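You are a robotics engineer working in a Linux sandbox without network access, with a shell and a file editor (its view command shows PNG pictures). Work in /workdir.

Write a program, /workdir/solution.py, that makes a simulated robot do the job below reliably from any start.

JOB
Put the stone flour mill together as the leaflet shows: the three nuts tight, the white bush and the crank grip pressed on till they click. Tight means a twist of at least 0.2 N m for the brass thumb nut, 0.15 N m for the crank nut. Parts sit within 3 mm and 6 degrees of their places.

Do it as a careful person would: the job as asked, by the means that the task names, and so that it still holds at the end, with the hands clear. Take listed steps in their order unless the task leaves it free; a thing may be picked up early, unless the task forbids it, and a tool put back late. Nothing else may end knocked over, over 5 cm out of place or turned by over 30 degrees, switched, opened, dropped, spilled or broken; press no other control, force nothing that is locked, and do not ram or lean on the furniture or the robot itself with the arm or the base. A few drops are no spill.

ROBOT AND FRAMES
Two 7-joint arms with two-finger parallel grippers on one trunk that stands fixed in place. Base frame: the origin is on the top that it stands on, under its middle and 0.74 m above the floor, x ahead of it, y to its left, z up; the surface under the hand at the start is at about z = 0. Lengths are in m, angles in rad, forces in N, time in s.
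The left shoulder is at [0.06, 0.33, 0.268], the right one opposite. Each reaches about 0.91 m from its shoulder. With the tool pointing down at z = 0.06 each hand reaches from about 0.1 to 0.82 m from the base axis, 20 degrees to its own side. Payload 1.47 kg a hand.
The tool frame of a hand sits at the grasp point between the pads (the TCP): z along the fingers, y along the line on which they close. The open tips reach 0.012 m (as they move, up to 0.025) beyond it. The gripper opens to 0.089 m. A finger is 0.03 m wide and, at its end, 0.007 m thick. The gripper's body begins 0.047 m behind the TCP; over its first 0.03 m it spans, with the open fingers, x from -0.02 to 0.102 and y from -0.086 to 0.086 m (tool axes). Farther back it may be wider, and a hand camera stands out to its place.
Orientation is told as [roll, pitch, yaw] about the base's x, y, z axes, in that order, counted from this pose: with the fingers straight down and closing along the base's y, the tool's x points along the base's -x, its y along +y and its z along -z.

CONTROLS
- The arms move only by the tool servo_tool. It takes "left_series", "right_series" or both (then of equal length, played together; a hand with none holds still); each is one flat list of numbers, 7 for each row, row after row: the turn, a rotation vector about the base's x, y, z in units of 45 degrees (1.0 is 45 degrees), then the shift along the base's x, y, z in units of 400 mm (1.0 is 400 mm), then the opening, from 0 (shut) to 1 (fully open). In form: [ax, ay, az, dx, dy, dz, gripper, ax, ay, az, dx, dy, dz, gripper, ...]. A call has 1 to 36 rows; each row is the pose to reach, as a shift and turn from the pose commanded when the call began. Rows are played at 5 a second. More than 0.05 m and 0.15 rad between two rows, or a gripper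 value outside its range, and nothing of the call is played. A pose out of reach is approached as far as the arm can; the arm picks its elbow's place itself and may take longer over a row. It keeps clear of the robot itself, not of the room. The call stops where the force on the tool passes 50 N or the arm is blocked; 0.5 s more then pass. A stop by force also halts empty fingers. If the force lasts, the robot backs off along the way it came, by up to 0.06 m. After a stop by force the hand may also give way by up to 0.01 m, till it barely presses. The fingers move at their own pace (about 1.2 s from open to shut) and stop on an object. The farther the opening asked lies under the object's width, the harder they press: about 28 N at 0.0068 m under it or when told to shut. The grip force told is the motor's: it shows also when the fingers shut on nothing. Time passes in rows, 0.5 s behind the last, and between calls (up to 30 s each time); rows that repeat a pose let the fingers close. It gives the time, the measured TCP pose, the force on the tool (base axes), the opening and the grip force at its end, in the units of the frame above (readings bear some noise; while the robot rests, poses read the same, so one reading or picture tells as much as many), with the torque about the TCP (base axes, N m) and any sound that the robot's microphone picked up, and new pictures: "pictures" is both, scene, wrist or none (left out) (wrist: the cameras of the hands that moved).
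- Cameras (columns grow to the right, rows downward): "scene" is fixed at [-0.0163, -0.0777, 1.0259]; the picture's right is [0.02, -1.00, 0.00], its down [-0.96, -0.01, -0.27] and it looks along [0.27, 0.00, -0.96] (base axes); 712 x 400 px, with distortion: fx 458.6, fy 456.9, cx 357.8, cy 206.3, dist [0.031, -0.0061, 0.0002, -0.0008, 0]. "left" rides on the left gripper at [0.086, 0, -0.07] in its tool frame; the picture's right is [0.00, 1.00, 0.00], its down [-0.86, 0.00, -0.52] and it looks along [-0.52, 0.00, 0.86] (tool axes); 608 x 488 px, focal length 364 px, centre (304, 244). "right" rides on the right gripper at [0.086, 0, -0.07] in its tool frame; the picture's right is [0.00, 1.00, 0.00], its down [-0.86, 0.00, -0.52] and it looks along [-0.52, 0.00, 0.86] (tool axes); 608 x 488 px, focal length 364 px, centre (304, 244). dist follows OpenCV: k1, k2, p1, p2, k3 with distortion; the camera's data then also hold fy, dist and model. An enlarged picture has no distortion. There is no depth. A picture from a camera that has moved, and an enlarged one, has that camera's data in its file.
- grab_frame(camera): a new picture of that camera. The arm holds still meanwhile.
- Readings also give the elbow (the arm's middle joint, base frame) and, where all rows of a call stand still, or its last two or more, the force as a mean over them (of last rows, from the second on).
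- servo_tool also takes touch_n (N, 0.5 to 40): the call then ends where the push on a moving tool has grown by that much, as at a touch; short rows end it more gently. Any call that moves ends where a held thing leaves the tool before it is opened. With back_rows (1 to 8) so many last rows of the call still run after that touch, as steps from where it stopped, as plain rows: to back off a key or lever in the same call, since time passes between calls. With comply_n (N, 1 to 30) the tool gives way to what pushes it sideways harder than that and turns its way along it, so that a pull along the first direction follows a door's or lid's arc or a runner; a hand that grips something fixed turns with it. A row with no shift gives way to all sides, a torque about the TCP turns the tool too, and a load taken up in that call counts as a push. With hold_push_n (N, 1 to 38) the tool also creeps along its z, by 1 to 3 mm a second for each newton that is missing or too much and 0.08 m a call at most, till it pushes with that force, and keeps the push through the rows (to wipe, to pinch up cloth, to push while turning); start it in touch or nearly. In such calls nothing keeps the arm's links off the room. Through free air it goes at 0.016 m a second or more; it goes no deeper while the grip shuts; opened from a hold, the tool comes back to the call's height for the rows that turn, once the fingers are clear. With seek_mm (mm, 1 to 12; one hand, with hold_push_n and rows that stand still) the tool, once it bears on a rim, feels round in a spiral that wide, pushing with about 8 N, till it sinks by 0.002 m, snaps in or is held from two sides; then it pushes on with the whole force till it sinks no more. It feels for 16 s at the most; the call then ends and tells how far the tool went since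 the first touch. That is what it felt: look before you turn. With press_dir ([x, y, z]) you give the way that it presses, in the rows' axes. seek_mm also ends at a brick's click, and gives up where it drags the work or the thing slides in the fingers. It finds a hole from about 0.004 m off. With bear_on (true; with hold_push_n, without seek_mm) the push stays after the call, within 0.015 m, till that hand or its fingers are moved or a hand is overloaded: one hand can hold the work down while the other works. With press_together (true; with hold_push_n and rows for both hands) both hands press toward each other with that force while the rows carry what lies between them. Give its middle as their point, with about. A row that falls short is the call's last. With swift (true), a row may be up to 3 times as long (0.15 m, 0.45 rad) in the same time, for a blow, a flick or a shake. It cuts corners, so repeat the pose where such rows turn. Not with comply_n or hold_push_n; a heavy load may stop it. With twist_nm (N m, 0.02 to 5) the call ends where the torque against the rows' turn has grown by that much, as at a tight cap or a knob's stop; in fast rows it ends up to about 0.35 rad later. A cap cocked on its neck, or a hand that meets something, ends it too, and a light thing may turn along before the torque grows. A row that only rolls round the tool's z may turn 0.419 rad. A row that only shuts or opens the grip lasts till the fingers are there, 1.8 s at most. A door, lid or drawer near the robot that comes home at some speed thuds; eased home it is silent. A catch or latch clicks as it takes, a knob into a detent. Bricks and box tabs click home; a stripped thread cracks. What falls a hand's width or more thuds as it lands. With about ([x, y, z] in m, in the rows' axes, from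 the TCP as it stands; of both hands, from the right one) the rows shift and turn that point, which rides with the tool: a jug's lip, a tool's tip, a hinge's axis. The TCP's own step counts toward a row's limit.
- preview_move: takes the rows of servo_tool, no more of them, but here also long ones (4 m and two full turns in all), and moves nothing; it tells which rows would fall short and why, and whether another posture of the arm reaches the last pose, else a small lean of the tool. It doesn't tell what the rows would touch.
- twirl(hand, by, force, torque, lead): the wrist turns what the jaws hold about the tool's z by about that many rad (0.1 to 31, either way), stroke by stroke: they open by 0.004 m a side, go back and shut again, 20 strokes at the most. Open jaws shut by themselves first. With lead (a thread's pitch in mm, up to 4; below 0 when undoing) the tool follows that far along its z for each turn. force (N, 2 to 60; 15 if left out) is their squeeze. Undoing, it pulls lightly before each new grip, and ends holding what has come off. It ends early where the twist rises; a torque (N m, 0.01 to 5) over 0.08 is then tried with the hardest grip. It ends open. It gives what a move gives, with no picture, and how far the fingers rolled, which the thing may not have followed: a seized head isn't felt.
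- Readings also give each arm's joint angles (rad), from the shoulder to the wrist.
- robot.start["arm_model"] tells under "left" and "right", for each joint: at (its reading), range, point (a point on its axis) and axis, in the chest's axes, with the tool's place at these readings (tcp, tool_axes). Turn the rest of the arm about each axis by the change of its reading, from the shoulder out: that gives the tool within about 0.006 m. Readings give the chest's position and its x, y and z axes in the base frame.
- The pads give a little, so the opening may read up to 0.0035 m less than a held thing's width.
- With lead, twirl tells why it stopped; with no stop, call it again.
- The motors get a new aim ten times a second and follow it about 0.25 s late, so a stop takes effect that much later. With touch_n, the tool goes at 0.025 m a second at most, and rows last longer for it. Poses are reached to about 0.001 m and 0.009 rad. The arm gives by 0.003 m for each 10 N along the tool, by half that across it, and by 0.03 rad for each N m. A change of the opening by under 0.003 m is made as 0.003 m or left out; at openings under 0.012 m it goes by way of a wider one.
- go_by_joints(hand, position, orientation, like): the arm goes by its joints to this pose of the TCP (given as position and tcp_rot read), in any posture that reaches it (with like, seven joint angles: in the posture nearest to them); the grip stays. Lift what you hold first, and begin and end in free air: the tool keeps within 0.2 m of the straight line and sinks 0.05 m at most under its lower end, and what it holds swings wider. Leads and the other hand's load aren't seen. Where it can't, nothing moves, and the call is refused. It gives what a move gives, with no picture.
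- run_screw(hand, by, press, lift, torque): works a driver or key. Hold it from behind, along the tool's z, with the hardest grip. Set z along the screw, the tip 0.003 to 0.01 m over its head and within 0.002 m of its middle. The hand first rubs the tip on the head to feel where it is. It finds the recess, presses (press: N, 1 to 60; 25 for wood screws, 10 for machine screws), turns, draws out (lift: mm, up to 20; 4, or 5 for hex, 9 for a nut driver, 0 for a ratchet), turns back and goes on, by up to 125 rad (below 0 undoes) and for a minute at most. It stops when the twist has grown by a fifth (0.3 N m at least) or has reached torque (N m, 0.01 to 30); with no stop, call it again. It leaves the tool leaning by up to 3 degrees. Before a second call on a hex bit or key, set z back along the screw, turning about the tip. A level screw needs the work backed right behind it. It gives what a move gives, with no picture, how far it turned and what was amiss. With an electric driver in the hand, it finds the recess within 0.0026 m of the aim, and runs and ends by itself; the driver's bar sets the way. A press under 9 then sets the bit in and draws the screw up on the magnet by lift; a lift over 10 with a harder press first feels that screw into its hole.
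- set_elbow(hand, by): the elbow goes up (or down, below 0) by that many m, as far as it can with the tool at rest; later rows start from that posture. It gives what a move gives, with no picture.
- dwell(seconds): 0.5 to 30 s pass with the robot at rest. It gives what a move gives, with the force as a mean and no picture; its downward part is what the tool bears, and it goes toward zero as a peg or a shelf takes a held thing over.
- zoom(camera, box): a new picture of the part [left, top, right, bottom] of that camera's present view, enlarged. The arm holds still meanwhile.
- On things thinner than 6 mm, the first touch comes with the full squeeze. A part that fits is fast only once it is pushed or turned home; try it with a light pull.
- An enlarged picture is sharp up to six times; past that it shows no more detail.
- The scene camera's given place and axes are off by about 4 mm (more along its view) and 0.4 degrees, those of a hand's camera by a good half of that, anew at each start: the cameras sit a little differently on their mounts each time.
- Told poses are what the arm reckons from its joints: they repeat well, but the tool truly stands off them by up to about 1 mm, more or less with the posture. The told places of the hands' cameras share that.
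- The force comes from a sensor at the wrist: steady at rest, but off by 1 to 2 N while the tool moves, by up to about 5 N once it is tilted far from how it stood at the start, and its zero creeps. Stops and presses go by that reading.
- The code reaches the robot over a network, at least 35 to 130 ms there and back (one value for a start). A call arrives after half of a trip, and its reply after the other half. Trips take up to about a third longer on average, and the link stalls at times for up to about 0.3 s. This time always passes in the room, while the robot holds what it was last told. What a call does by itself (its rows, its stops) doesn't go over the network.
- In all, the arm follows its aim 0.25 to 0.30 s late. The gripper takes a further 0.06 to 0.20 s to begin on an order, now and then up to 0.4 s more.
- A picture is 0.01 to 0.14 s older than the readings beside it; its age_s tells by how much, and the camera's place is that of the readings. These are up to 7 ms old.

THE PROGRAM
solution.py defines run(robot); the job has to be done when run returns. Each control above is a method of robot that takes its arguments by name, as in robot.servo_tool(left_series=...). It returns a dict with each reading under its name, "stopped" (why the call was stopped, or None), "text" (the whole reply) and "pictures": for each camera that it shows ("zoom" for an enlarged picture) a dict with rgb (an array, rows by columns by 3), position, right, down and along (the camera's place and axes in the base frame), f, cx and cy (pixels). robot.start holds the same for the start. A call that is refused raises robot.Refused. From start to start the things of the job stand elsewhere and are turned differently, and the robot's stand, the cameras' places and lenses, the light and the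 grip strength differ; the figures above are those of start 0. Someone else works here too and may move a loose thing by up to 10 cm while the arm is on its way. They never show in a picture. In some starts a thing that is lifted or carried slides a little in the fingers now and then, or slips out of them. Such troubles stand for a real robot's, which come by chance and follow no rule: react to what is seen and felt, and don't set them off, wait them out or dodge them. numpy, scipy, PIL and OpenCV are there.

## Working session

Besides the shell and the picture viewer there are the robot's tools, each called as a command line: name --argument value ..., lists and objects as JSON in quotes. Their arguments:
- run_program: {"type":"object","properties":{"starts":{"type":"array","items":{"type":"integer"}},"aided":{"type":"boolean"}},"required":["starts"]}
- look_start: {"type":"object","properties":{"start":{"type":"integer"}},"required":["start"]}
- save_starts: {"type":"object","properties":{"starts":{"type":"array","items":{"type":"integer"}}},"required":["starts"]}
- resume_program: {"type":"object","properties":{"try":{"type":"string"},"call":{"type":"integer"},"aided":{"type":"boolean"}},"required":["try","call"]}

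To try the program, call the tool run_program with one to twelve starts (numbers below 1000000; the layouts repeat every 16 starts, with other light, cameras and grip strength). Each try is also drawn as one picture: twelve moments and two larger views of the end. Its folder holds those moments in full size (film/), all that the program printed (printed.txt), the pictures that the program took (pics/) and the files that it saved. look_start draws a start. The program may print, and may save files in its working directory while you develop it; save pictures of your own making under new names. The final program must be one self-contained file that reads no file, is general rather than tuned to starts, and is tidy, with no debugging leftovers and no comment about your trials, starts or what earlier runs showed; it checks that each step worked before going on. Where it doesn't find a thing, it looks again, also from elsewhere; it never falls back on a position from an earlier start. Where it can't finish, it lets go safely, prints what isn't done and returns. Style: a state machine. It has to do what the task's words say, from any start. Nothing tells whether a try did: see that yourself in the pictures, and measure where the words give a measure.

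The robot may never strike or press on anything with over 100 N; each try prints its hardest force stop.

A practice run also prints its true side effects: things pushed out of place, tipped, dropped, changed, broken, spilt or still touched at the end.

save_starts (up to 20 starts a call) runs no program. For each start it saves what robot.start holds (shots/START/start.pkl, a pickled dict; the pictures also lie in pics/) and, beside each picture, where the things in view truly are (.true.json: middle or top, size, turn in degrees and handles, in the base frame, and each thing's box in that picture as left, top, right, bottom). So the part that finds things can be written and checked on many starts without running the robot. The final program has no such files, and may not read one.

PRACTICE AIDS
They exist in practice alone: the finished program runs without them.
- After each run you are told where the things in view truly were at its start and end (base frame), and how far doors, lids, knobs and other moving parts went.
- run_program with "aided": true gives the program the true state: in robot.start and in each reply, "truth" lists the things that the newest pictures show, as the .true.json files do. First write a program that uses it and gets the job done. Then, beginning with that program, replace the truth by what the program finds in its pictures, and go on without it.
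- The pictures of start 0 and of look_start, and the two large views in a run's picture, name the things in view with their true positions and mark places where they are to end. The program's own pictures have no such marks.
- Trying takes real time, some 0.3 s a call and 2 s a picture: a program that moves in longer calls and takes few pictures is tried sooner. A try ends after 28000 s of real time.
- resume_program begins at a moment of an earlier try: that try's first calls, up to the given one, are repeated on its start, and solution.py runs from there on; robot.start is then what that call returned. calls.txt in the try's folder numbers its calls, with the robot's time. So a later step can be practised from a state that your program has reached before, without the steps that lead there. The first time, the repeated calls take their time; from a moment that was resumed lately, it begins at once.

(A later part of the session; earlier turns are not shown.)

run_program --starts '[154,155,156,157,158,159,160,161]'

```text
start 154: the program ran to its end; ended at 1571 s after 861 calls; force stops 0; side effects: none; picture: runs/043_start154/film.png
truly, at the start (base frame, m): mill base middle [0.339, 0.04, 0.06], turned 153.0 degrees; flour drawer middle [0.273, -0.085, 0.017], turned -90.0 degrees; cork pad middle [0.482, 0.234, 0.004], turned 94.0 degrees; bed stone middle [0.215, 0.185, 0.008], turned 15.0 degrees; stone spring middle [0.215, 0.013, 0.008], turned 168.0 degrees; runner stone middle [0.455, -0.097, 0.01], turned -6.0 degrees; stone casing middle [0.211, 0.306, 0.026], turned -99.0 degrees; mill pillar middle [0.289, 0.179, 0.027], turned 103.0 degrees; mill pillar middle [0.292, -0.172, 0.027], turned 179.0 degrees; mill bridge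 middle [0.656, 0.267, 0.004], turned 117.0 degrees; grain hopper middle [0.164, -0.124, 0.028], turned -10.0 degrees; hopper lid middle [0.388, -0.22, 0.007], turned 40.0 degrees; drive shaft middle [0.498, 0.099, 0.062], turned -83.0 degrees; mill crank middle [0.411, -0.322, 0.013], turned 45.0 degrees; crank washer middle [0.37, 0.311, 0.003], turned 136.0 degrees; brass thumb nut middle [0.462, -0.156, 0.009], turned -28.0 degrees
truly, at the end (base frame, m): mill base middle [0.339, 0.039, 0.06], turned 153.0 degrees; stone casing middle [0.339, 0.04, 0.073], turned -141.0 degrees; mill pillar middle [0.291, 0.064, 0.073], turned 81.0 degrees; mill pillar middle [0.387, 0.015, 0.073], turned -163.0 degrees; mill bridge middle [0.339, 0.039, 0.104], turned 153.0 degrees; grain hopper middle [0.339, 0.039, 0.13], turned 22.0 degrees; hopper lid middle [0.339, 0.04, 0.159], turned 56.0 degrees; drive shaft middle [0.339, 0.04, 0.141], turned -35.0 degrees; mill crank middle [0.307, 0.057, 0.189], turned 152.0 degrees; crank washer middle [0.338, 0.04, 0.186], turned 153.0 degrees; brass thumb nut middle [0.387, 0.015, 0.116], turned -5.0 degrees; brass thumb nut middle [0.291, 0.064, 0.116], turned -55.0 degrees; shaft bush middle [0.339, 0.04, 0.166], turned 175.0 degrees; crank nut middle [0.338, 0.04, 0.197], turned -58.0 degrees; crank grip middle [0.274, 0.074, 0.202], turned -29.0 degrees; warmer pane middle [0.255, -0.67, 0.054], turned -90.0 degrees

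start 155: the program ran to its end; ended at 1098 s after 710 calls; force stops 0; side effects: none; picture: runs/043_start155/film.png
truly, at the start (base frame, m): mill base middle [0.084, -0.158, 0.06], turned -153.0 degrees; flour drawer middle [0.242, -0.098, 0.017], turned -81.0 degrees; cork pad middle [0.382, -0.035, 0.004], turned -75.0 degrees; bed stone middle [0.615, 0.354, 0.008], turned 162.0 degrees; stone spring middle [0.315, 0.414, 0.008], turned 125.0 degrees; runner stone middle [0.165, 0.257, 0.01], turned -152.0 degrees; stone casing middle [0.296, 0.195, 0.026], turned 91.0 degrees; mill pillar middle [0.473, -0.046, 0.027], turned 66.0 degrees; mill bridge middle [0.467, 0.262, 0.004], turned -86.0 degrees; grain hopper middle [0.259, 0.106, 0.028], turned 78.0 degrees; hopper lid middle [0.304, -0.231, 0.007], turned -179.0 degrees; drive shaft middle [0.471, 0.017, 0.062], turned -123.0 degrees; mill crank middle [0.462, -0.135, 0.013], turned -45.0 degrees; crank washer middle [0.451, 0.108, 0.003], turned 37.0 degrees; brass thumb nut middle [0.387, -0.262, 0.009], turned -69.0 degrees; brass thumb nut middle [0.184, -0.014, 0.009], turned -47.0 degrees
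truly, at the end (base frame, m): mill base middle [0.258, -0.088, 0.06], turned -161.0 degrees; flour drawer middle [0.361, 0.072, 0.017], turned -90.0 degrees; cork pad middle [0.257, -0.088, 0.055], turned 1.0 degrees; bed stone middle [0.615, 0.354, 0.008], turned 162.0 degrees; stone spring middle [0.315, 0.414, 0.008], turned 125.0 degrees; runner stone middle [0.165, 0.257, 0.01], turned -152.0 degrees; stone casing middle [0.296, 0.195, 0.026], turned 91.0 degrees; mill pillar middle [0.473, -0.046, 0.027], turned 66.0 degrees; mill pillar middle [0.217, -0.294, 0.027], turned 147.0 degrees; mill bridge middle [0.467, 0.262, 0.004], turned -86.0 degrees; grain hopper middle [0.376, -0.007, 0.028], turned 53.0 degrees; hopper lid middle [0.304, -0.231, 0.007], turned -179.0 degrees; drive shaft middle [0.471, 0.017, 0.062], turned -123.0 degrees; mill crank middle [0.462, -0.135, 0.013], turned -45.0 degrees; crank washer middle [0.451, 0.108, 0.003], turned 37.0 degrees; brass thumb nut middle [0.104, -0.088, 0.009], turned -47.0 degrees
not done: the drawer is not fitted

start 156: the program ran to its end; ended at 1307 s after 731 calls; force stops 0; side effects: none; picture: runs/043_start156/film.png
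truly, at the start (base frame, m): mill base middle [0.324, -0.07, 0.06], turned -97.0 degrees; flour drawer middle [0.291, -0.469, 0.017], turned 58.0 degrees; cork pad middle [0.179, 0.012, 0.004], turned 72.0 degrees; bed stone middle [0.359, 0.292, 0.008], turned -123.0 degrees; stone spring middle [0.509, 0.127, 0.008], turned 38.0 degrees; runner stone middle [0.67, 0.087, 0.01], turned -133.0 degrees; stone casing middle [0.498, 0.304, 0.026], turned -87.0 degrees; mill pillar middle [0.159, -0.144, 0.027], turned -12.0 degrees; mill pillar middle [0.245, -0.195, 0.027], turned -156.0 degrees; mill bridge middle [0.551, 0.033, 0.004], turned 97.0 degrees; grain hopper middle [0.456, -0.123, 0.028], turned 179.0 degrees; hopper lid middle [0.433, -0.417, 0.007], turned 157.0 degrees; drive shaft middle [0.469, -0.012, 0.062], turned -83.0 degrees; mill crank middle [0.414, -0.254, 0.013], turned -78.0 degrees; crank washer middle [0.307, 0.107, 0.003], turned -93.0 degrees; brass thumb nut middle [0.14, -0.096, 0.009], turned 145.0 degrees
truly, at the end (base frame, m): mill base middle [0.324, -0.07, 0.06], turned -97.0 degrees; flour drawer middle [0.304, -0.067, 0.026], turned -97.0 degrees; stone casing middle [0.324, -0.07, 0.073], turned -169.0 degrees; mill pillar middle [0.318, -0.123, 0.073], turned -163.0 degrees; crank washer middle [0.316, -0.092, 0.184], turned -104.0 degrees; corner post middle [0.237, -0.66, 0.073], turned -90.0 degrees; warmer pane middle [0.254, -0.77, 0.054], turned -90.0 degrees; heat dial middle [0.137, -0.71, 0.008], turned -65.0 degrees; corner post middle [0.287, -0.66, 0.073], turned -90.0 degrees; warmer pane middle [0.3, -0.77, 0.054], turned -90.0 degrees; corner post middle [0.337, -0.66, 0.073], turned -90.0 degrees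; warmer pane middle [0.345, -0.77, 0.054], turned -90.0 degrees; end disc middle [0.238, 0.6, 0.004], turned -90.0 degrees; pane holder middle [0.322, -0.77, 0.012], turned -90.0 degrees; post holder middle [0.312, -0.66, 0.013], turned -90.0 degrees; warmer pane middle [0.389, -0.77, 0.054], turned -90.0 degrees
not done: the washer is not fitted

start 157: the program ran to its end; ended at 883 s after 503 calls; force stops 0; side effects: none; picture: runs/043_start157/film.png
truly, at the start (base frame, m): mill base middle [0.297, 0.095, 0.06], turned -88.0 degrees; flour drawer middle [0.097, -0.114, 0.017], turned -5.0 degrees; cork pad middle [0.143, 0.247, 0.004], turned -101.0 degrees; bed stone middle [0.27, 0.33, 0.008], turned -149.0 degrees; runner stone middle [0.263, 0.433, 0.01], turned -168.0 degrees; stone casing middle [0.36, 0.241, 0.026], turned -47.0 degrees; mill pillar middle [0.131, -0.012, 0.027], turned -167.0 degrees; mill pillar middle [0.33, -0.136, 0.027], turned -87.0 degrees; mill bridge middle [0.524, 0.182, 0.004], turned -109.0 degrees; grain hopper middle [0.325, -0.05, 0.028], turned 31.0 degrees; hopper lid middle [0.192, 0.081, 0.007], turned -37.0 degrees; drive shaft middle [0.422, 0.153, 0.062], turned -81.0 degrees; mill crank middle [0.359, -0.23, 0.013], turned 104.0 degrees; crank washer middle [0.477, 0.291, 0.003], turned -90.0 degrees; brass thumb nut middle [0.413, -0.064, 0.009], turned 98.0 degrees; brass thumb nut middle [0.116, 0.044, 0.009], turned 18.0 degrees
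truly, at the end (base frame, m): mill base middle [0.297, 0.095, 0.06], turned -88.0 degrees; flour drawer middle [0.277, 0.094, 0.026], turned -88.0 degrees; cork pad middle [0.297, 0.095, 0.055], turned -179.0 degrees; bed stone middle [0.298, 0.095, 0.067], turned -162.0 degrees; stone spring middle [0.297, 0.095, 0.067], turned 107.0 degrees; runner stone middle [0.318, 0.131, 0.07], turned 66.0 degrees; stone casing middle [0.36, 0.241, 0.026], turned -47.0 degrees; mill pillar middle [0.131, -0.012, 0.027], turned -167.0 degrees; mill pillar middle [0.33, -0.136, 0.027], turned -87.0 degrees; mill bridge middle [0.524, 0.182, 0.004], turned -109.0 degrees; grain hopper middle [0.325, -0.05, 0.028], turned 31.0 degrees; hopper lid middle [0.248, -0.12, 0.007], turned 135.0 degrees; drive shaft middle [0.422, 0.153, 0.062], turned -81.0 degrees; mill crank middle [0.359, -0.23, 0.013], turned 104.0 degrees; crank washer middle [0.477, 0.291, 0.003], turned -90.0 degrees; brass thumb nut middle [0.413, -0.064, 0.009], turned 98.0 degrees
not done: the runner stone is not fitted

start 158: the program ran to its end; ended at 1217 s after 676 calls; force stops 0; side effects: none; picture: runs/043_start158/film.png
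truly, at the start (base frame, m): mill base middle [0.35, -0.088, 0.06], turned -96.0 degrees; flour drawer middle [0.406, -0.312, 0.017], turned 83.0 degrees; cork pad middle [0.312, 0.153, 0.004], turned -38.0 degrees; bed stone middle [0.067, 0.086, 0.008], turned 146.0 degrees; stone spring middle [0.416, 0.108, 0.008], turned 147.0 degrees; runner stone middle [0.348, 0.262, 0.01], turned -165.0 degrees; stone casing middle [0.46, 0.299, 0.026], turned -32.0 degrees; mill pillar middle [0.17, -0.031, 0.027], turned 77.0 degrees; mill pillar middle [0.369, -0.229, 0.027], turned 133.0 degrees; mill bridge middle [0.575, 0.064, 0.004], turned -159.0 degrees; grain hopper middle [0.209, -0.106, 0.028], turned 28.0 degrees; hopper lid middle [0.337, -0.462, 0.007], turned 39.0 degrees; drive shaft middle [0.457, -0.01, 0.062], turned -106.0 degrees; mill crank middle [0.156, -0.398, 0.013], turned -105.0 degrees; crank washer middle [0.377, 0.088, 0.003], turned 59.0 degrees; brass thumb nut middle [0.092, -0.205, 0.009], turned 58.0 degrees
truly, at the end (base frame, m): mill base middle [0.35, -0.088, 0.06], turned -96.0 degrees; flour drawer middle [0.33, -0.086, 0.026], turned -96.0 degrees; stone casing middle [0.35, -0.088, 0.073], turned -83.0 degrees; mill pillar middle [0.356, -0.034, 0.073], turned 101.0 degrees; mill pillar middle [0.345, -0.142, 0.073], turned 127.0 degrees; mill bridge middle [0.35, -0.089, 0.104], turned 84.0 degrees; grain hopper middle [0.35, -0.089, 0.13], turned 98.0 degrees; hopper lid middle [0.351, -0.089, 0.159], turned 109.0 degrees; mill crank middle [0.381, -0.11, 0.184], turned -35.0 degrees; crank washer middle [0.355, -0.071, 0.176], turned -39.0 degrees; brass thumb nut middle [0.355, -0.035, 0.116], turned 57.0 degrees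; brass thumb nut middle [0.344, -0.142, 0.116], turned 101.0 degrees; shaft bush middle [0.351, -0.089, 0.166], turned -9.0 degrees; crank nut middle [0.591, 0.154, 0.009], turned 132.0 degrees; crank grip middle [0.427, 0.19, 0.012], turned -81.0 degrees; corner post middle [0.237, -0.66, 0.073], turned -90.0 degrees
not done: the washer is not fitted

start 159: the program ran to its end; ended at 663 s after 388 calls; force stops 0; side effects: none; picture: runs/043_start159/film.png
truly, at the start (base frame, m): mill base middle [0.197, -0.001, 0.06], turned 178.0 degrees; flour drawer middle [0.4, -0.277, 0.017], turned -79.0 degrees; cork pad middle [0.415, 0.288, 0.004], turned 142.0 degrees; bed stone middle [0.325, 0.262, 0.008], turned -49.0 degrees; stone spring middle [0.215, 0.281, 0.008], turned 70.0 degrees; runner stone middle [0.33, 0.389, 0.01], turned -117.0 degrees; stone casing middle [0.212, 0.135, 0.026], turned 19.0 degrees; mill pillar middle [0.268, -0.095, 0.027], turned -137.0 degrees; mill pillar middle [0.295, -0.327, 0.027], turned -63.0 degrees; mill bridge middle [0.607, 0.215, 0.004], turned 8.0 degrees; grain hopper middle [0.338, -0.133, 0.028], turned 119.0 degrees; drive shaft middle [0.404, -0.045, 0.062], turned -84.0 degrees; mill crank middle [0.423, 0.093, 0.013], turned 139.0 degrees; crank washer middle [0.294, 0.099, 0.003], turned -86.0 degrees; brass thumb nut middle [0.479, -0.101, 0.009], turned -168.0 degrees; brass thumb nut middle [0.321, -0.001, 0.009], turned -56.0 degrees
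truly, at the end (base frame, m): mill base middle [0.197, -0.001, 0.06], turned 178.0 degrees; flour drawer middle [0.198, 0.019, 0.026], turned 178.0 degrees; cork pad middle [0.197, -0.001, 0.055], turned 81.0 degrees; bed stone middle [0.197, -0.001, 0.067], turned -94.0 degrees; stone spring middle [0.198, -0.001, 0.067], turned 104.0 degrees; runner stone middle [0.234, 0.021, 0.07], turned -160.0 degrees; stone casing middle [0.344, 0.056, 0.026], turned 49.0 degrees; mill pillar middle [0.268, -0.095, 0.027], turned -137.0 degrees; mill pillar middle [0.295, -0.327, 0.027], turned -63.0 degrees; mill bridge middle [0.607, 0.215, 0.004], turned 8.0 degrees; grain hopper middle [0.338, -0.133, 0.028], turned 119.0 degrees; hopper lid middle [0.098, -0.163, 0.007], turned 139.0 degrees; drive shaft middle [0.404, -0.045, 0.062], turned -84.0 degrees; mill crank middle [0.423, 0.093, 0.013], turned 139.0 degrees; crank washer middle [0.295, 0.1, 0.003], turned -86.0 degrees; brass thumb nut middle [0.479, -0.101, 0.009], turned -168.0 degrees
not done: the runner stone is not fitted

start 160: the program ran to its end; ended at 620 s after 346 calls; force stops 0; side effects: none; picture: runs/043_start160/film.png
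truly, at the start (base frame, m): mill base middle [0.313, 0.021, 0.06], turned 7.0 degrees; flour drawer middle [0.187, -0.285, 0.017], turned -141.0 degrees; cork pad middle [0.133, 0.039, 0.004], turned 16.0 degrees; stone spring middle [0.182, 0.167, 0.008], turned 134.0 degrees; runner stone middle [0.103, 0.164, 0.01], turned -118.0 degrees; stone casing middle [0.588, 0.067, 0.026], turned -161.0 degrees; mill pillar middle [0.32, -0.136, 0.027], turned 153.0 degrees; mill pillar middle [0.317, -0.077, 0.027], turned 51.0 degrees; mill bridge middle [0.481, 0.043, 0.004], turned 79.0 degrees; grain hopper middle [0.375, -0.322, 0.028], turned -171.0 degrees; hopper lid middle [0.319, -0.222, 0.007], turned 124.0 degrees; drive shaft middle [0.377, 0.125, 0.062], turned -120.0 degrees; mill crank middle [0.413, -0.182, 0.013], turned -87.0 degrees; crank washer middle [0.453, 0.235, 0.003], turned -80.0 degrees; brass thumb nut middle [0.206, -0.181, 0.009], turned -85.0 degrees; shaft bush middle [0.394, -0.09, 0.008], turned -124.0 degrees
truly, at the end (base frame, m): mill base middle [0.313, 0.021, 0.06], turned 7.0 degrees; flour drawer middle [0.314, 0.001, 0.026], turned 7.0 degrees; runner stone middle [0.286, -0.014, 0.07], turned -156.0 degrees; mill pillar middle [0.185, -0.104, 0.027], turned -176.0 degrees; mill pillar middle [0.185, -0.039, 0.027], turned 51.0 degrees; mill bridge middle [0.481, 0.043, 0.004], turned 79.0 degrees; grain hopper middle [0.375, -0.322, 0.028], turned -171.0 degrees; hopper lid middle [0.319, -0.222, 0.007], turned 124.0 degrees; brass thumb nut middle [0.206, -0.181, 0.009], turned -85.0 degrees; shaft bush middle [0.394, -0.09, 0.008], turned -124.0 degrees; warmer pane middle [0.255, -0.72, 0.054], turned -90.0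 degrees; corner post middle [0.237, -0.61, 0.073], turned -90.0 degrees; heat dial middle [0.137, -0.66, 0.008], turned -65.0 degrees; warmer pane middle [0.3, -0.72, 0.054], turned -90.0 degrees; corner post middle [0.287, -0.61, 0.073], turned -90.0 degrees; end disc middle [0.238, 0.65, 0.004], turned -90.0 degrees
not done: the runner stone is not fitted

start 161: the program ran to its end; ended at 1687 s after 893 calls; force stops 0; side effects: none; picture: runs/043_start161/film.png
truly, at the start (base frame, m): mill base middle [0.359, 0.024, 0.06], turned -86.0 degrees; flour drawer middle [0.121, -0.011, 0.017], turned 88.0 degrees; cork pad middle [0.183, 0.135, 0.004], turned 169.0 degrees; bed stone middle [0.049, 0.16, 0.008], turned -69.0 degrees; stone spring middle [0.426, 0.338, 0.008], turned -161.0 degrees; runner stone middle [0.579, 0.12, 0.01], turned 179.0 degrees; stone casing middle [0.308, 0.233, 0.026], turned -158.0 degrees; mill pillar middle [0.279, -0.079, 0.027], turned 80.0 degrees; mill pillar middle [0.494, -0.041, 0.027], turned -86.0 degrees; mill bridge middle [0.264, 0.35, 0.004], turned -2.0 degrees; grain hopper middle [0.48, 0.156, 0.028], turned 150.0 degrees; hopper lid middle [0.425, -0.242, 0.007], turned -95.0 degrees; drive shaft middle [0.453, 0.065, 0.062], turned -77.0 degrees; mill crank middle [0.302, -0.166, 0.013], turned 43.0 degrees; crank washer middle [0.443, 0.423, 0.003], turned -1.0 degrees; brass thumb nut middle [0.262, 0.044, 0.009], turned 31.0 degrees
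truly, at the end (base frame, m): mill base middle [0.359, 0.024, 0.06], turned -86.0 degrees; flour drawer middle [0.339, 0.023, 0.026], turned -86.0 degrees; runner stone middle [0.359, 0.024, 0.085], turned 154.0 degrees; stone casing middle [0.359, 0.024, 0.073], turned 176.0 degrees; mill pillar middle [0.363, -0.03, 0.073], turned -131.0 degrees; mill pillar middle [0.355, 0.078, 0.073], turned -22.0 degrees; mill bridge middle [0.359, 0.024, 0.104], turned 94.0 degrees; grain hopper middle [0.36, 0.025, 0.13], turned 125.0 degrees; hopper lid middle [0.532, -0.088, 0.024], turned 30.0 degrees; drive shaft middle [0.359, 0.024, 0.141], turned -86.0 degrees; mill crank middle [0.302, -0.166, 0.013], turned 43.0 degrees; crank washer middle [0.443, 0.423, 0.003], turned -1.0 degrees; brass thumb nut middle [0.363, -0.03, 0.116], turned -19.0 degrees; brass thumb nut middle [0.355, 0.078, 0.116], turned 64.0 degrees; shaft bush middle [0.232, -0.12, 0.008], turned -49.0 degrees; crank nut middle [0.442, 0.273, 0.009], turned -5.0 degrees
not done: the lid is not fitted
```

```bash
cd /workdir/work; python3 sm.py 043 | cut -c1-150 | grep -v "left the tool" | head -130
```

```text
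== 043_start154
  c116 t223 f036 bed stone: could not bring it over the mill and measure both: dropped on purpose
  c127 t242 f036 bed stone: the bed stone is not where it was
  c204 t375 f059 runner stone: could not pick it up: it did not come along
  c210 t385 f059 runner stone: the runner stone is not where it was
  c253 t456 f070 runner stone: could not bring it over the mill and measure both: the left hand did not get there
  c259 t466 f070 runner stone: the runner stone is not where it was
  c803 t1474 f277 crank grip: it stuck 13 mm from its seat
  end LEAVE t 1565 real 2800
== 043_start155
  c84 t177 f034 cork pad: could not bring it over the mill and measure both: dropped on purpose
  c95 t195 f034 cork pad: the cork pad is not where it was
  c707 t1091 f290 not done: the drawer is not fitted
  end LEAVE t 1091 real 1385
== 043_start156
  c38 t86 f003 cork pad: could not bring it over the mill and measure both: dropped on purpose
  c49 t104 f003 cork pad: the cork pad is not where it was
  c180 t331 f045 bed stone: could not bring it over the mill and measure both: dropped on purpose
  c191 t351 f045 bed stone: the bed stone is not where it was
  c584 t1064 f190 washer: could not bring it over the mill and measure both: dropped on purpose
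  c594 t1078 f190 washer: the washer is not where it was
  c630 t1132 f190 washer: found no way to bring it
  c729 t1302 f190 not done: the washer is not fitted
  end LEAVE t 1302 real 1868
== 043_start157
  c62 t135 f008 cork pad: could not bring it over the mill and measure both: dropped on purpose
  c73 t150 f008 cork pad: the cork pad is not where it was
  c159 t290 f032 drawer: could not pick it up: it did not come along
  c165 t300 f032 drawer: the lid is not where it was
  c251 t450 f055 spring: could not bring it over the mill and measure both: dropped on purpose
  c262 t469 f055 spring: the spring is not where it was
  c355 t632 f085 runner stone: could not bring it over the mill and measure both: dropped on purpose
  c366 t650 f085 runner stone: the runner stone is not where it was
  c402 t702 f085 runner stone: found no way to bring it
  c501 t878 f085 not done: the runner stone is not fitted
  end LEAVE t 878 real 1134
== 043_start158
  c119 t242 f035 bed stone: could not pick it up: the jaws closed to 0 mm
  c124 t252 f035 bed stone: the bed stone is not where it was
  c529 t973 f184 washer: could not bring it over the mill and measure both: dropped on purpose
  c539 t989 f184 washer: the washer is not where it was
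  c575 t1041 f184 washer: found no way to bring it
  c674 t1213 f184 not done: the washer is not fitted
  end LEAVE t 1213 real 1774
== 043_start159
  c115 t219 f033 spring: the spring is not where it was
  c170 t304 f045 bed stone: could not bring it over the mill and measure both: dropped on purpose
  c181 t322 f045 bed stone: the bed stone is not where it was
  c240 t414 f059 runner stone: could not bring it over the mill and measure both: dropped on purpose
  c251 t432 f059 runner stone: the runner stone is not where it was
  c287 t485 f059 runner stone: found no way to bring it
  c386 t658 f059 not done: the runner stone is not fitted
  end LEAVE t 658 real 854
== 043_start160
  c198 t366 f071 runner stone: could not bring it over the mill and measure both: dropped on purpose
  c209 t384 f071 runner stone: the runner stone is not where it was
  c245 t440 f071 runner stone: found no way to bring it
  c344 t615 f071 not done: the runner stone is not fitted
  end LEAVE t 615 real 827
== 043_start161
  c129 t242 f041 spring: could not bring it over the mill and measure both: dropped on purpose
  c140 t260 f041 spring: the spring is not where it was
  c282 t506 f087 pillar: could not bring it over the mill and measure both: dropped on purpose
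  c293 t523 f087 pillar: the pillar is not where it was
  c447 t800 f136 brass nut: the brass nut is not where it was
  c488 t868 f143 brass nut: could not pick it up: it did not come along
  c494 t878 f143 brass nut: the brass nut is not where it was
  c753 t1377 f239 lid: could not bring it over the mill and measure both: the right hand did not get there
  c756 t1382 f239 lid: the lid is not where it was
  c756 t1382 f239 lid: not found: lid
  c891 t1656 f239 not done: the lid is not fitted
  end LEAVE t 1656 real 2175
```

```bash
cd /workdir/work; ls; wc -l src/*.py; grep -n -i -E "errand|setback|round|tow|drag" ../runs/043_start155/log.txt | cut -c1-220 | head -120
```

```text
a.txt
b.txt
build.py
bundle.py
cache
crop.py
d1.txt
d2.txt
d3a.txt
d3b.txt
dev.py
devlog.py
dg.py
drops.py
dry.py
dry2.py
dry3.py
drylib.py
e1.py
e2.py
e3.py
e4.py
e5.py
e50.py
e51.py
e52.py
e53.py
e54.py
e55.py
e56.py
e57.py
e6.py
e7.py
ed.py
exp10.py
exp13.py
exp14.py
exp15.py
exp6.py
exp9.py
explib.py
fake.py
inject.py
inject2.py
inject3.py
inject4.py
leaf_a.png
leaf_b.png
leaf_c.png
lg
ls.py
m.png
m1.png
old
ortho.py
p1.py
p10.py
p11.py
p12.py
p13.py
p2.py
p3.py
p4.py
p5.py
p6.py
p7.py
p8.py
p9.py
r1.txt
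r2.txt
reg.py
rs.py
run11.py
run12.py
run9.py
slips.py
sm.py
src
st.py
sv.py
t1.py
t10.py
t11.py
t12.py
t13.py
t14.py
t15.py
t16.py
t2.py
t20.py
t21.py
t22.py
t23.py
t24.py
t25.py
t26.py
t27.py
t28.py
t29.py
t3.py
t30.py
t31.py
t32.py
t33.py
t4.py
t40.py
t41.py
t42.py
t43.py
t44.py
t45.py
t46.py
t47.py
t48.py
t49.py
t5.py
t50.py
t51.py
t52.py
t53.py
t6.py
t60.py
t61.py
t62.pkl
t62.py
t63.py
t64.py
t65.py
t66.py
t7.py
t70.py
t71.py
t72.py
t73.py
t74.py
t75.py
t76.py
t77.py
t78.py
t79.py
t8.py
t80.py
t81.py
t82.py
t83.py
t84.py
t85.py
t86.py
t87.py
t9.py
tp.py
why.py
x_base.py
zv.py
   275 src/a_geometry.py
   218 src/b_vision.py
   204 src/c_parts.py
   291 src/d_arm.py
   307 src/e_room.py
   338 src/f_find.py
   470 src/g_plan.py
   701 src/h_job.py
     4 src/z_run.py
  2808 total
25:  errand drawer right from [241.71 -98.54  16.3 ] to [334.95  72.     0.  ] ease 1.20 w 57.8 lean 0.00 q7 0.7 0.9
39:  errand base right from [  83.59 -158.67   59.65] to [ 129.79 -139.54    0.  ] ease 1.16 w 7.8 lean 0.40 q7 0.1 -0.0
44:DRAG  [call 53 t 114 real 195]
54:  errand base right from [ 128.82 -145.04   59.65] to [ 174.36 -124.4     0.  ] ease 1.18 w 7.8 lean 0.20 q7 -0.2 -0.3
59:DRAG  [call 61 t 132 real 216]
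69:  errand base right from [ 173.19 -131.25   59.65] to [ 217.43 -107.95    0.  ] ease 1.16 w 7.8 lean 0.00 q7 -1.1 -1.2
74:DRAG  [call 69 t 148 real 236]
84:  errand base right from [ 215.95 -110.05   59.65] to [259.13 -85.97   0.  ] ease 1.20 w 7.8 lean 0.00 q7 -1.0 -1.1
89:DRAG  [call 77 t 165 real 255]
99:  errand cork pad right from [381.49 -35.09   4.  ] to SEAT ease 1.16 w 47.2 lean 0.00 q7 -0.3 -0.2
135:  errand cork pad left from [ 256.93 -127.35   54.41] to [ 104. -120.    0.] ease 0.63 w 47.2 lean 0.04 q7 -0.1 1.1
148:  errand cork pad left from [ 103.48 -118.61    4.  ] to SEAT ease 0.86 w 47.2 lean 0.00 q7 1.0 0.9
155:  errand cork pad left from [ 103.16 -118.75    4.  ] to SEAT ease 0.86 w 47.2 lean 0.00 q7 1.0 0.9
178:  errand brass nut left from [184.3  -14.57   8.5 ] to [104. -88.   0.] ease 1.10 w 25.4 lean 0.00 q7 -0.6 -0.4
190:  errand hopper left from [259.03 105.77  28.  ] to [376.  -8.   0.] ease 1.17 w 59.8 lean 0.00 q7 -0.5 -1.0
202:  errand crank nut left from [253.99  23.35   8.6 ] to [ 296. -168.    0.] ease 1.14 w 27.2 lean 0.00 q7 -1.1 -0.4
214:  errand hopper left from [375.95  -7.64  28.  ] to [376.  -8.   0.] ease 1.17 w 59.8 lean 0.00 q7 -1.0 -1.0
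226:  errand hopper left from [376.72  -8.04  28.  ] to [376.  -8.   0.] ease 1.17 w 59.8 lean 0.00 q7 -1.0 -1.0
238:  errand hopper left from [376.46  -7.97  28.  ] to [376.  -8.   0.] ease 1.17 w 59.8 lean 0.00 q7 -1.0 -1.0
250:  errand hopper left from [376.69  -7.61  28.  ] to [376.  -8.   0.] ease 1.17 w 59.8 lean 0.00 q7 -1.0 -1.0
262:  errand hopper left from [376.67  -7.5   28.  ] to [376.  -8.   0.] ease 1.17 w 59.8 lean 0.00 q7 -1.0 -1.0
274:  errand hopper left from [376.4   -7.47  28.  ] to [376.  -8.   0.] ease 1.17 w 59.8 lean 0.00 q7 -1.0 -1.0
286:  errand hopper left from [375.95  -7.49  28.  ] to [376.  -8.   0.] ease 1.17 w 59.8 lean 0.00 q7 -1.0 -1.0
298:  errand hopper left from [376.59  -8.14  28.  ] to [376.  -8.   0.] ease 1.17 w 59.8 lean 0.00 q7 -1.0 -1.0
310:  errand hopper left from [375.95  -6.94  28.  ] to [376.  -8.   0.] ease 1.17 w 59.8 lean 0.00 q7 -1.0 -1.0
322:  errand hopper left from [376.69  -7.4   28.  ] to [376.  -8.   0.] ease 1.17 w 59.8 lean 0.00 q7 -1.0 -1.0
334:  errand hopper left from [376.17  -7.4   28.  ] to [376.  -8.   0.] ease 1.17 w 59.8 lean 0.00 q7 -1.0 -1.0
346:  errand hopper left from [376.6   -8.05  28.  ] to [376.  -8.   0.] ease 1.17 w 59.8 lean 0.00 q7 -1.0 -1.0
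358:  errand hopper left from [377.18  -7.4   28.  ] to [376.  -8.   0.] ease 1.17 w 59.8 lean 0.00 q7 -1.0 -1.0
370:  errand hopper left from [375.98  -8.61  28.  ] to [376.  -8.   0.] ease 1.17 w 59.8 lean 0.00 q7 -1.0 -1.0
382:  errand hopper left from [376.37  -7.68  28.  ] to [376.  -8.   0.] ease 1.17 w 59.8 lean 0.00 q7 -1.0 -1.0
394:  errand hopper left from [375.98  -7.92  28.  ] to [376.  -8.   0.] ease 1.17 w 59.8 lean 0.00 q7 -1.0 -1.0
406:  errand hopper left from [376.69  -7.39  28.  ] to [376.  -8.   0.] ease 1.17 w 59.8 lean 0.00 q7 -1.0 -1.0
418:  errand hopper left from [376.53  -7.87  28.  ] to [376.  -8.   0.] ease 1.17 w 59.8 lean 0.00 q7 -1.0 -1.0
430:  errand hopper left from [376.07  -7.91  28.  ] to [376.  -8.   0.] ease 1.17 w 59.8 lean 0.00 q7 -1.0 -1.0
442:  errand hopper left from [376.06  -7.02  28.  ] to [376.  -8.   0.] ease 1.17 w 59.8 lean 0.00 q7 -1.0 -1.0
454:  errand hopper left from [375.94  -7.62  28.  ] to [376.  -8.   0.] ease 1.17 w 59.8 lean 0.00 q7 -1.0 -1.0
466:  errand hopper left from [375.99  -8.76  28.  ] to [376.  -8.   0.] ease 1.17 w 59.8 lean 0.00 q7 -1.0 -1.0
478:  errand hopper left from [376.5   -7.51  28.  ] to [376.  -8.   0.] ease 1.17 w 59.8 lean 0.00 q7 -1.0 -1.0
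490:  errand hopper left from [376.69  -7.82  28.  ] to [376.  -8.   0.] ease 1.17 w 59.8 lean 0.00 q7 -1.0 -1.0
502:  errand hopper left from [376.28  -7.97  28.  ] to [376.  -8.   0.] ease 1.17 w 59.8 lean 0.00 q7 -1.0 -1.0
514:  errand hopper left from [376.16  -7.28  28.  ] to [376.  -8.   0.] ease 1.17 w 59.8 lean 0.00 q7 -1.0 -1.0
526:  errand hopper left from [375.44  -7.71  28.  ] to [376.  -8.   0.] ease 1.17 w 59.8 lean 0.00 q7 -1.0 -1.0
538:  errand hopper left from [375.76  -7.01  28.  ] to [376.  -8.   0.] ease 1.17 w 59.8 lean 0.00 q7 -1.0 -1.0
550:  errand hopper left from [375.99  -7.55  28.  ] to [376.  -8.   0.] ease 1.17 w 59.8 lean 0.00 q7 -1.0 -1.0
562:  errand hopper left from [377.21  -8.05  28.  ] to [376.  -8.   0.] ease 1.17 w 59.8 lean 0.00 q7 -1.0 -1.0
574:  errand hopper left from [376.53  -7.57  28.  ] to [376.  -8.   0.] ease 1.17 w 59.8 lean 0.00 q7 -1.0 -1.0
586:  errand hopper left from [375.6   -7.75  28.  ] to [376.  -8.   0.] ease 1.17 w 59.8 lean 0.00 q7 -1.0 -1.0
598:  errand hopper left from [375.98  -8.01  28.  ] to [376.  -8.   0.] ease 1.17 w 59.8 lean 0.00 q7 -1.0 -1.0
610:  errand hopper left from [375.92  -8.55  28.  ] to [376.  -8.   0.] ease 1.17 w 59.8 lean 0.00 q7 -1.0 -1.0
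622:  errand hopper left from [376.63  -7.98  28.  ] to [376.  -8.   0.] ease 1.17 w 59.8 lean 0.00 q7 -1.0 -1.0
634:  errand hopper left from [375.93  -7.93  28.  ] to [376.  -8.   0.] ease 1.17 w 59.8 lean 0.00 q7 -1.0 -1.0
646:  errand hopper left from [375.94  -7.94  28.  ] to [376.  -8.   0.] ease 1.17 w 59.8 lean 0.00 q7 -1.0 -1.0
658:  errand hopper left from [376.56  -7.76  28.  ] to [376.  -8.   0.] ease 1.17 w 59.8 lean 0.00 q7 -1.0 -1.0
670:  errand hopper left from [375.63  -8.74  28.  ] to [376.  -8.   0.] ease 1.17 w 59.8 lean 0.00 q7 -1.0 -1.0
682:  errand hopper left from [376.13  -7.27  28.  ] to [376.  -8.   0.] ease 1.17 w 59.8 lean 0.00 q7 -1.0 -1.0
694:  errand hopper left from [375.89  -7.97  28.  ] to [376.  -8.   0.] ease 1.17 w 59.8 lean 0.00 q7 -1.0 -1.0
706:  errand hopper left from [376.39  -7.52  28.  ] to [376.  -8.   0.] ease 1.17 w 59.8 lean 0.00 q7 -1.0 -1.0
718:  errand hopper left from [375.93  -8.46  28.  ] to [376.  -8.   0.] ease 1.17 w 59.8 lean 0.00 q7 -1.0 -1.0
730:  errand hopper left from [376.91  -7.94  28.  ] to [376.  -8.   0.] ease 1.17 w 59.8 lean 0.00 q7 -1.0 -1.0
742:  errand hopper left from [375.9   -7.47  28.  ] to [376.  -8.   0.] ease 1.17 w 59.8 lean 0.00 q7 -1.0 -1.0
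```

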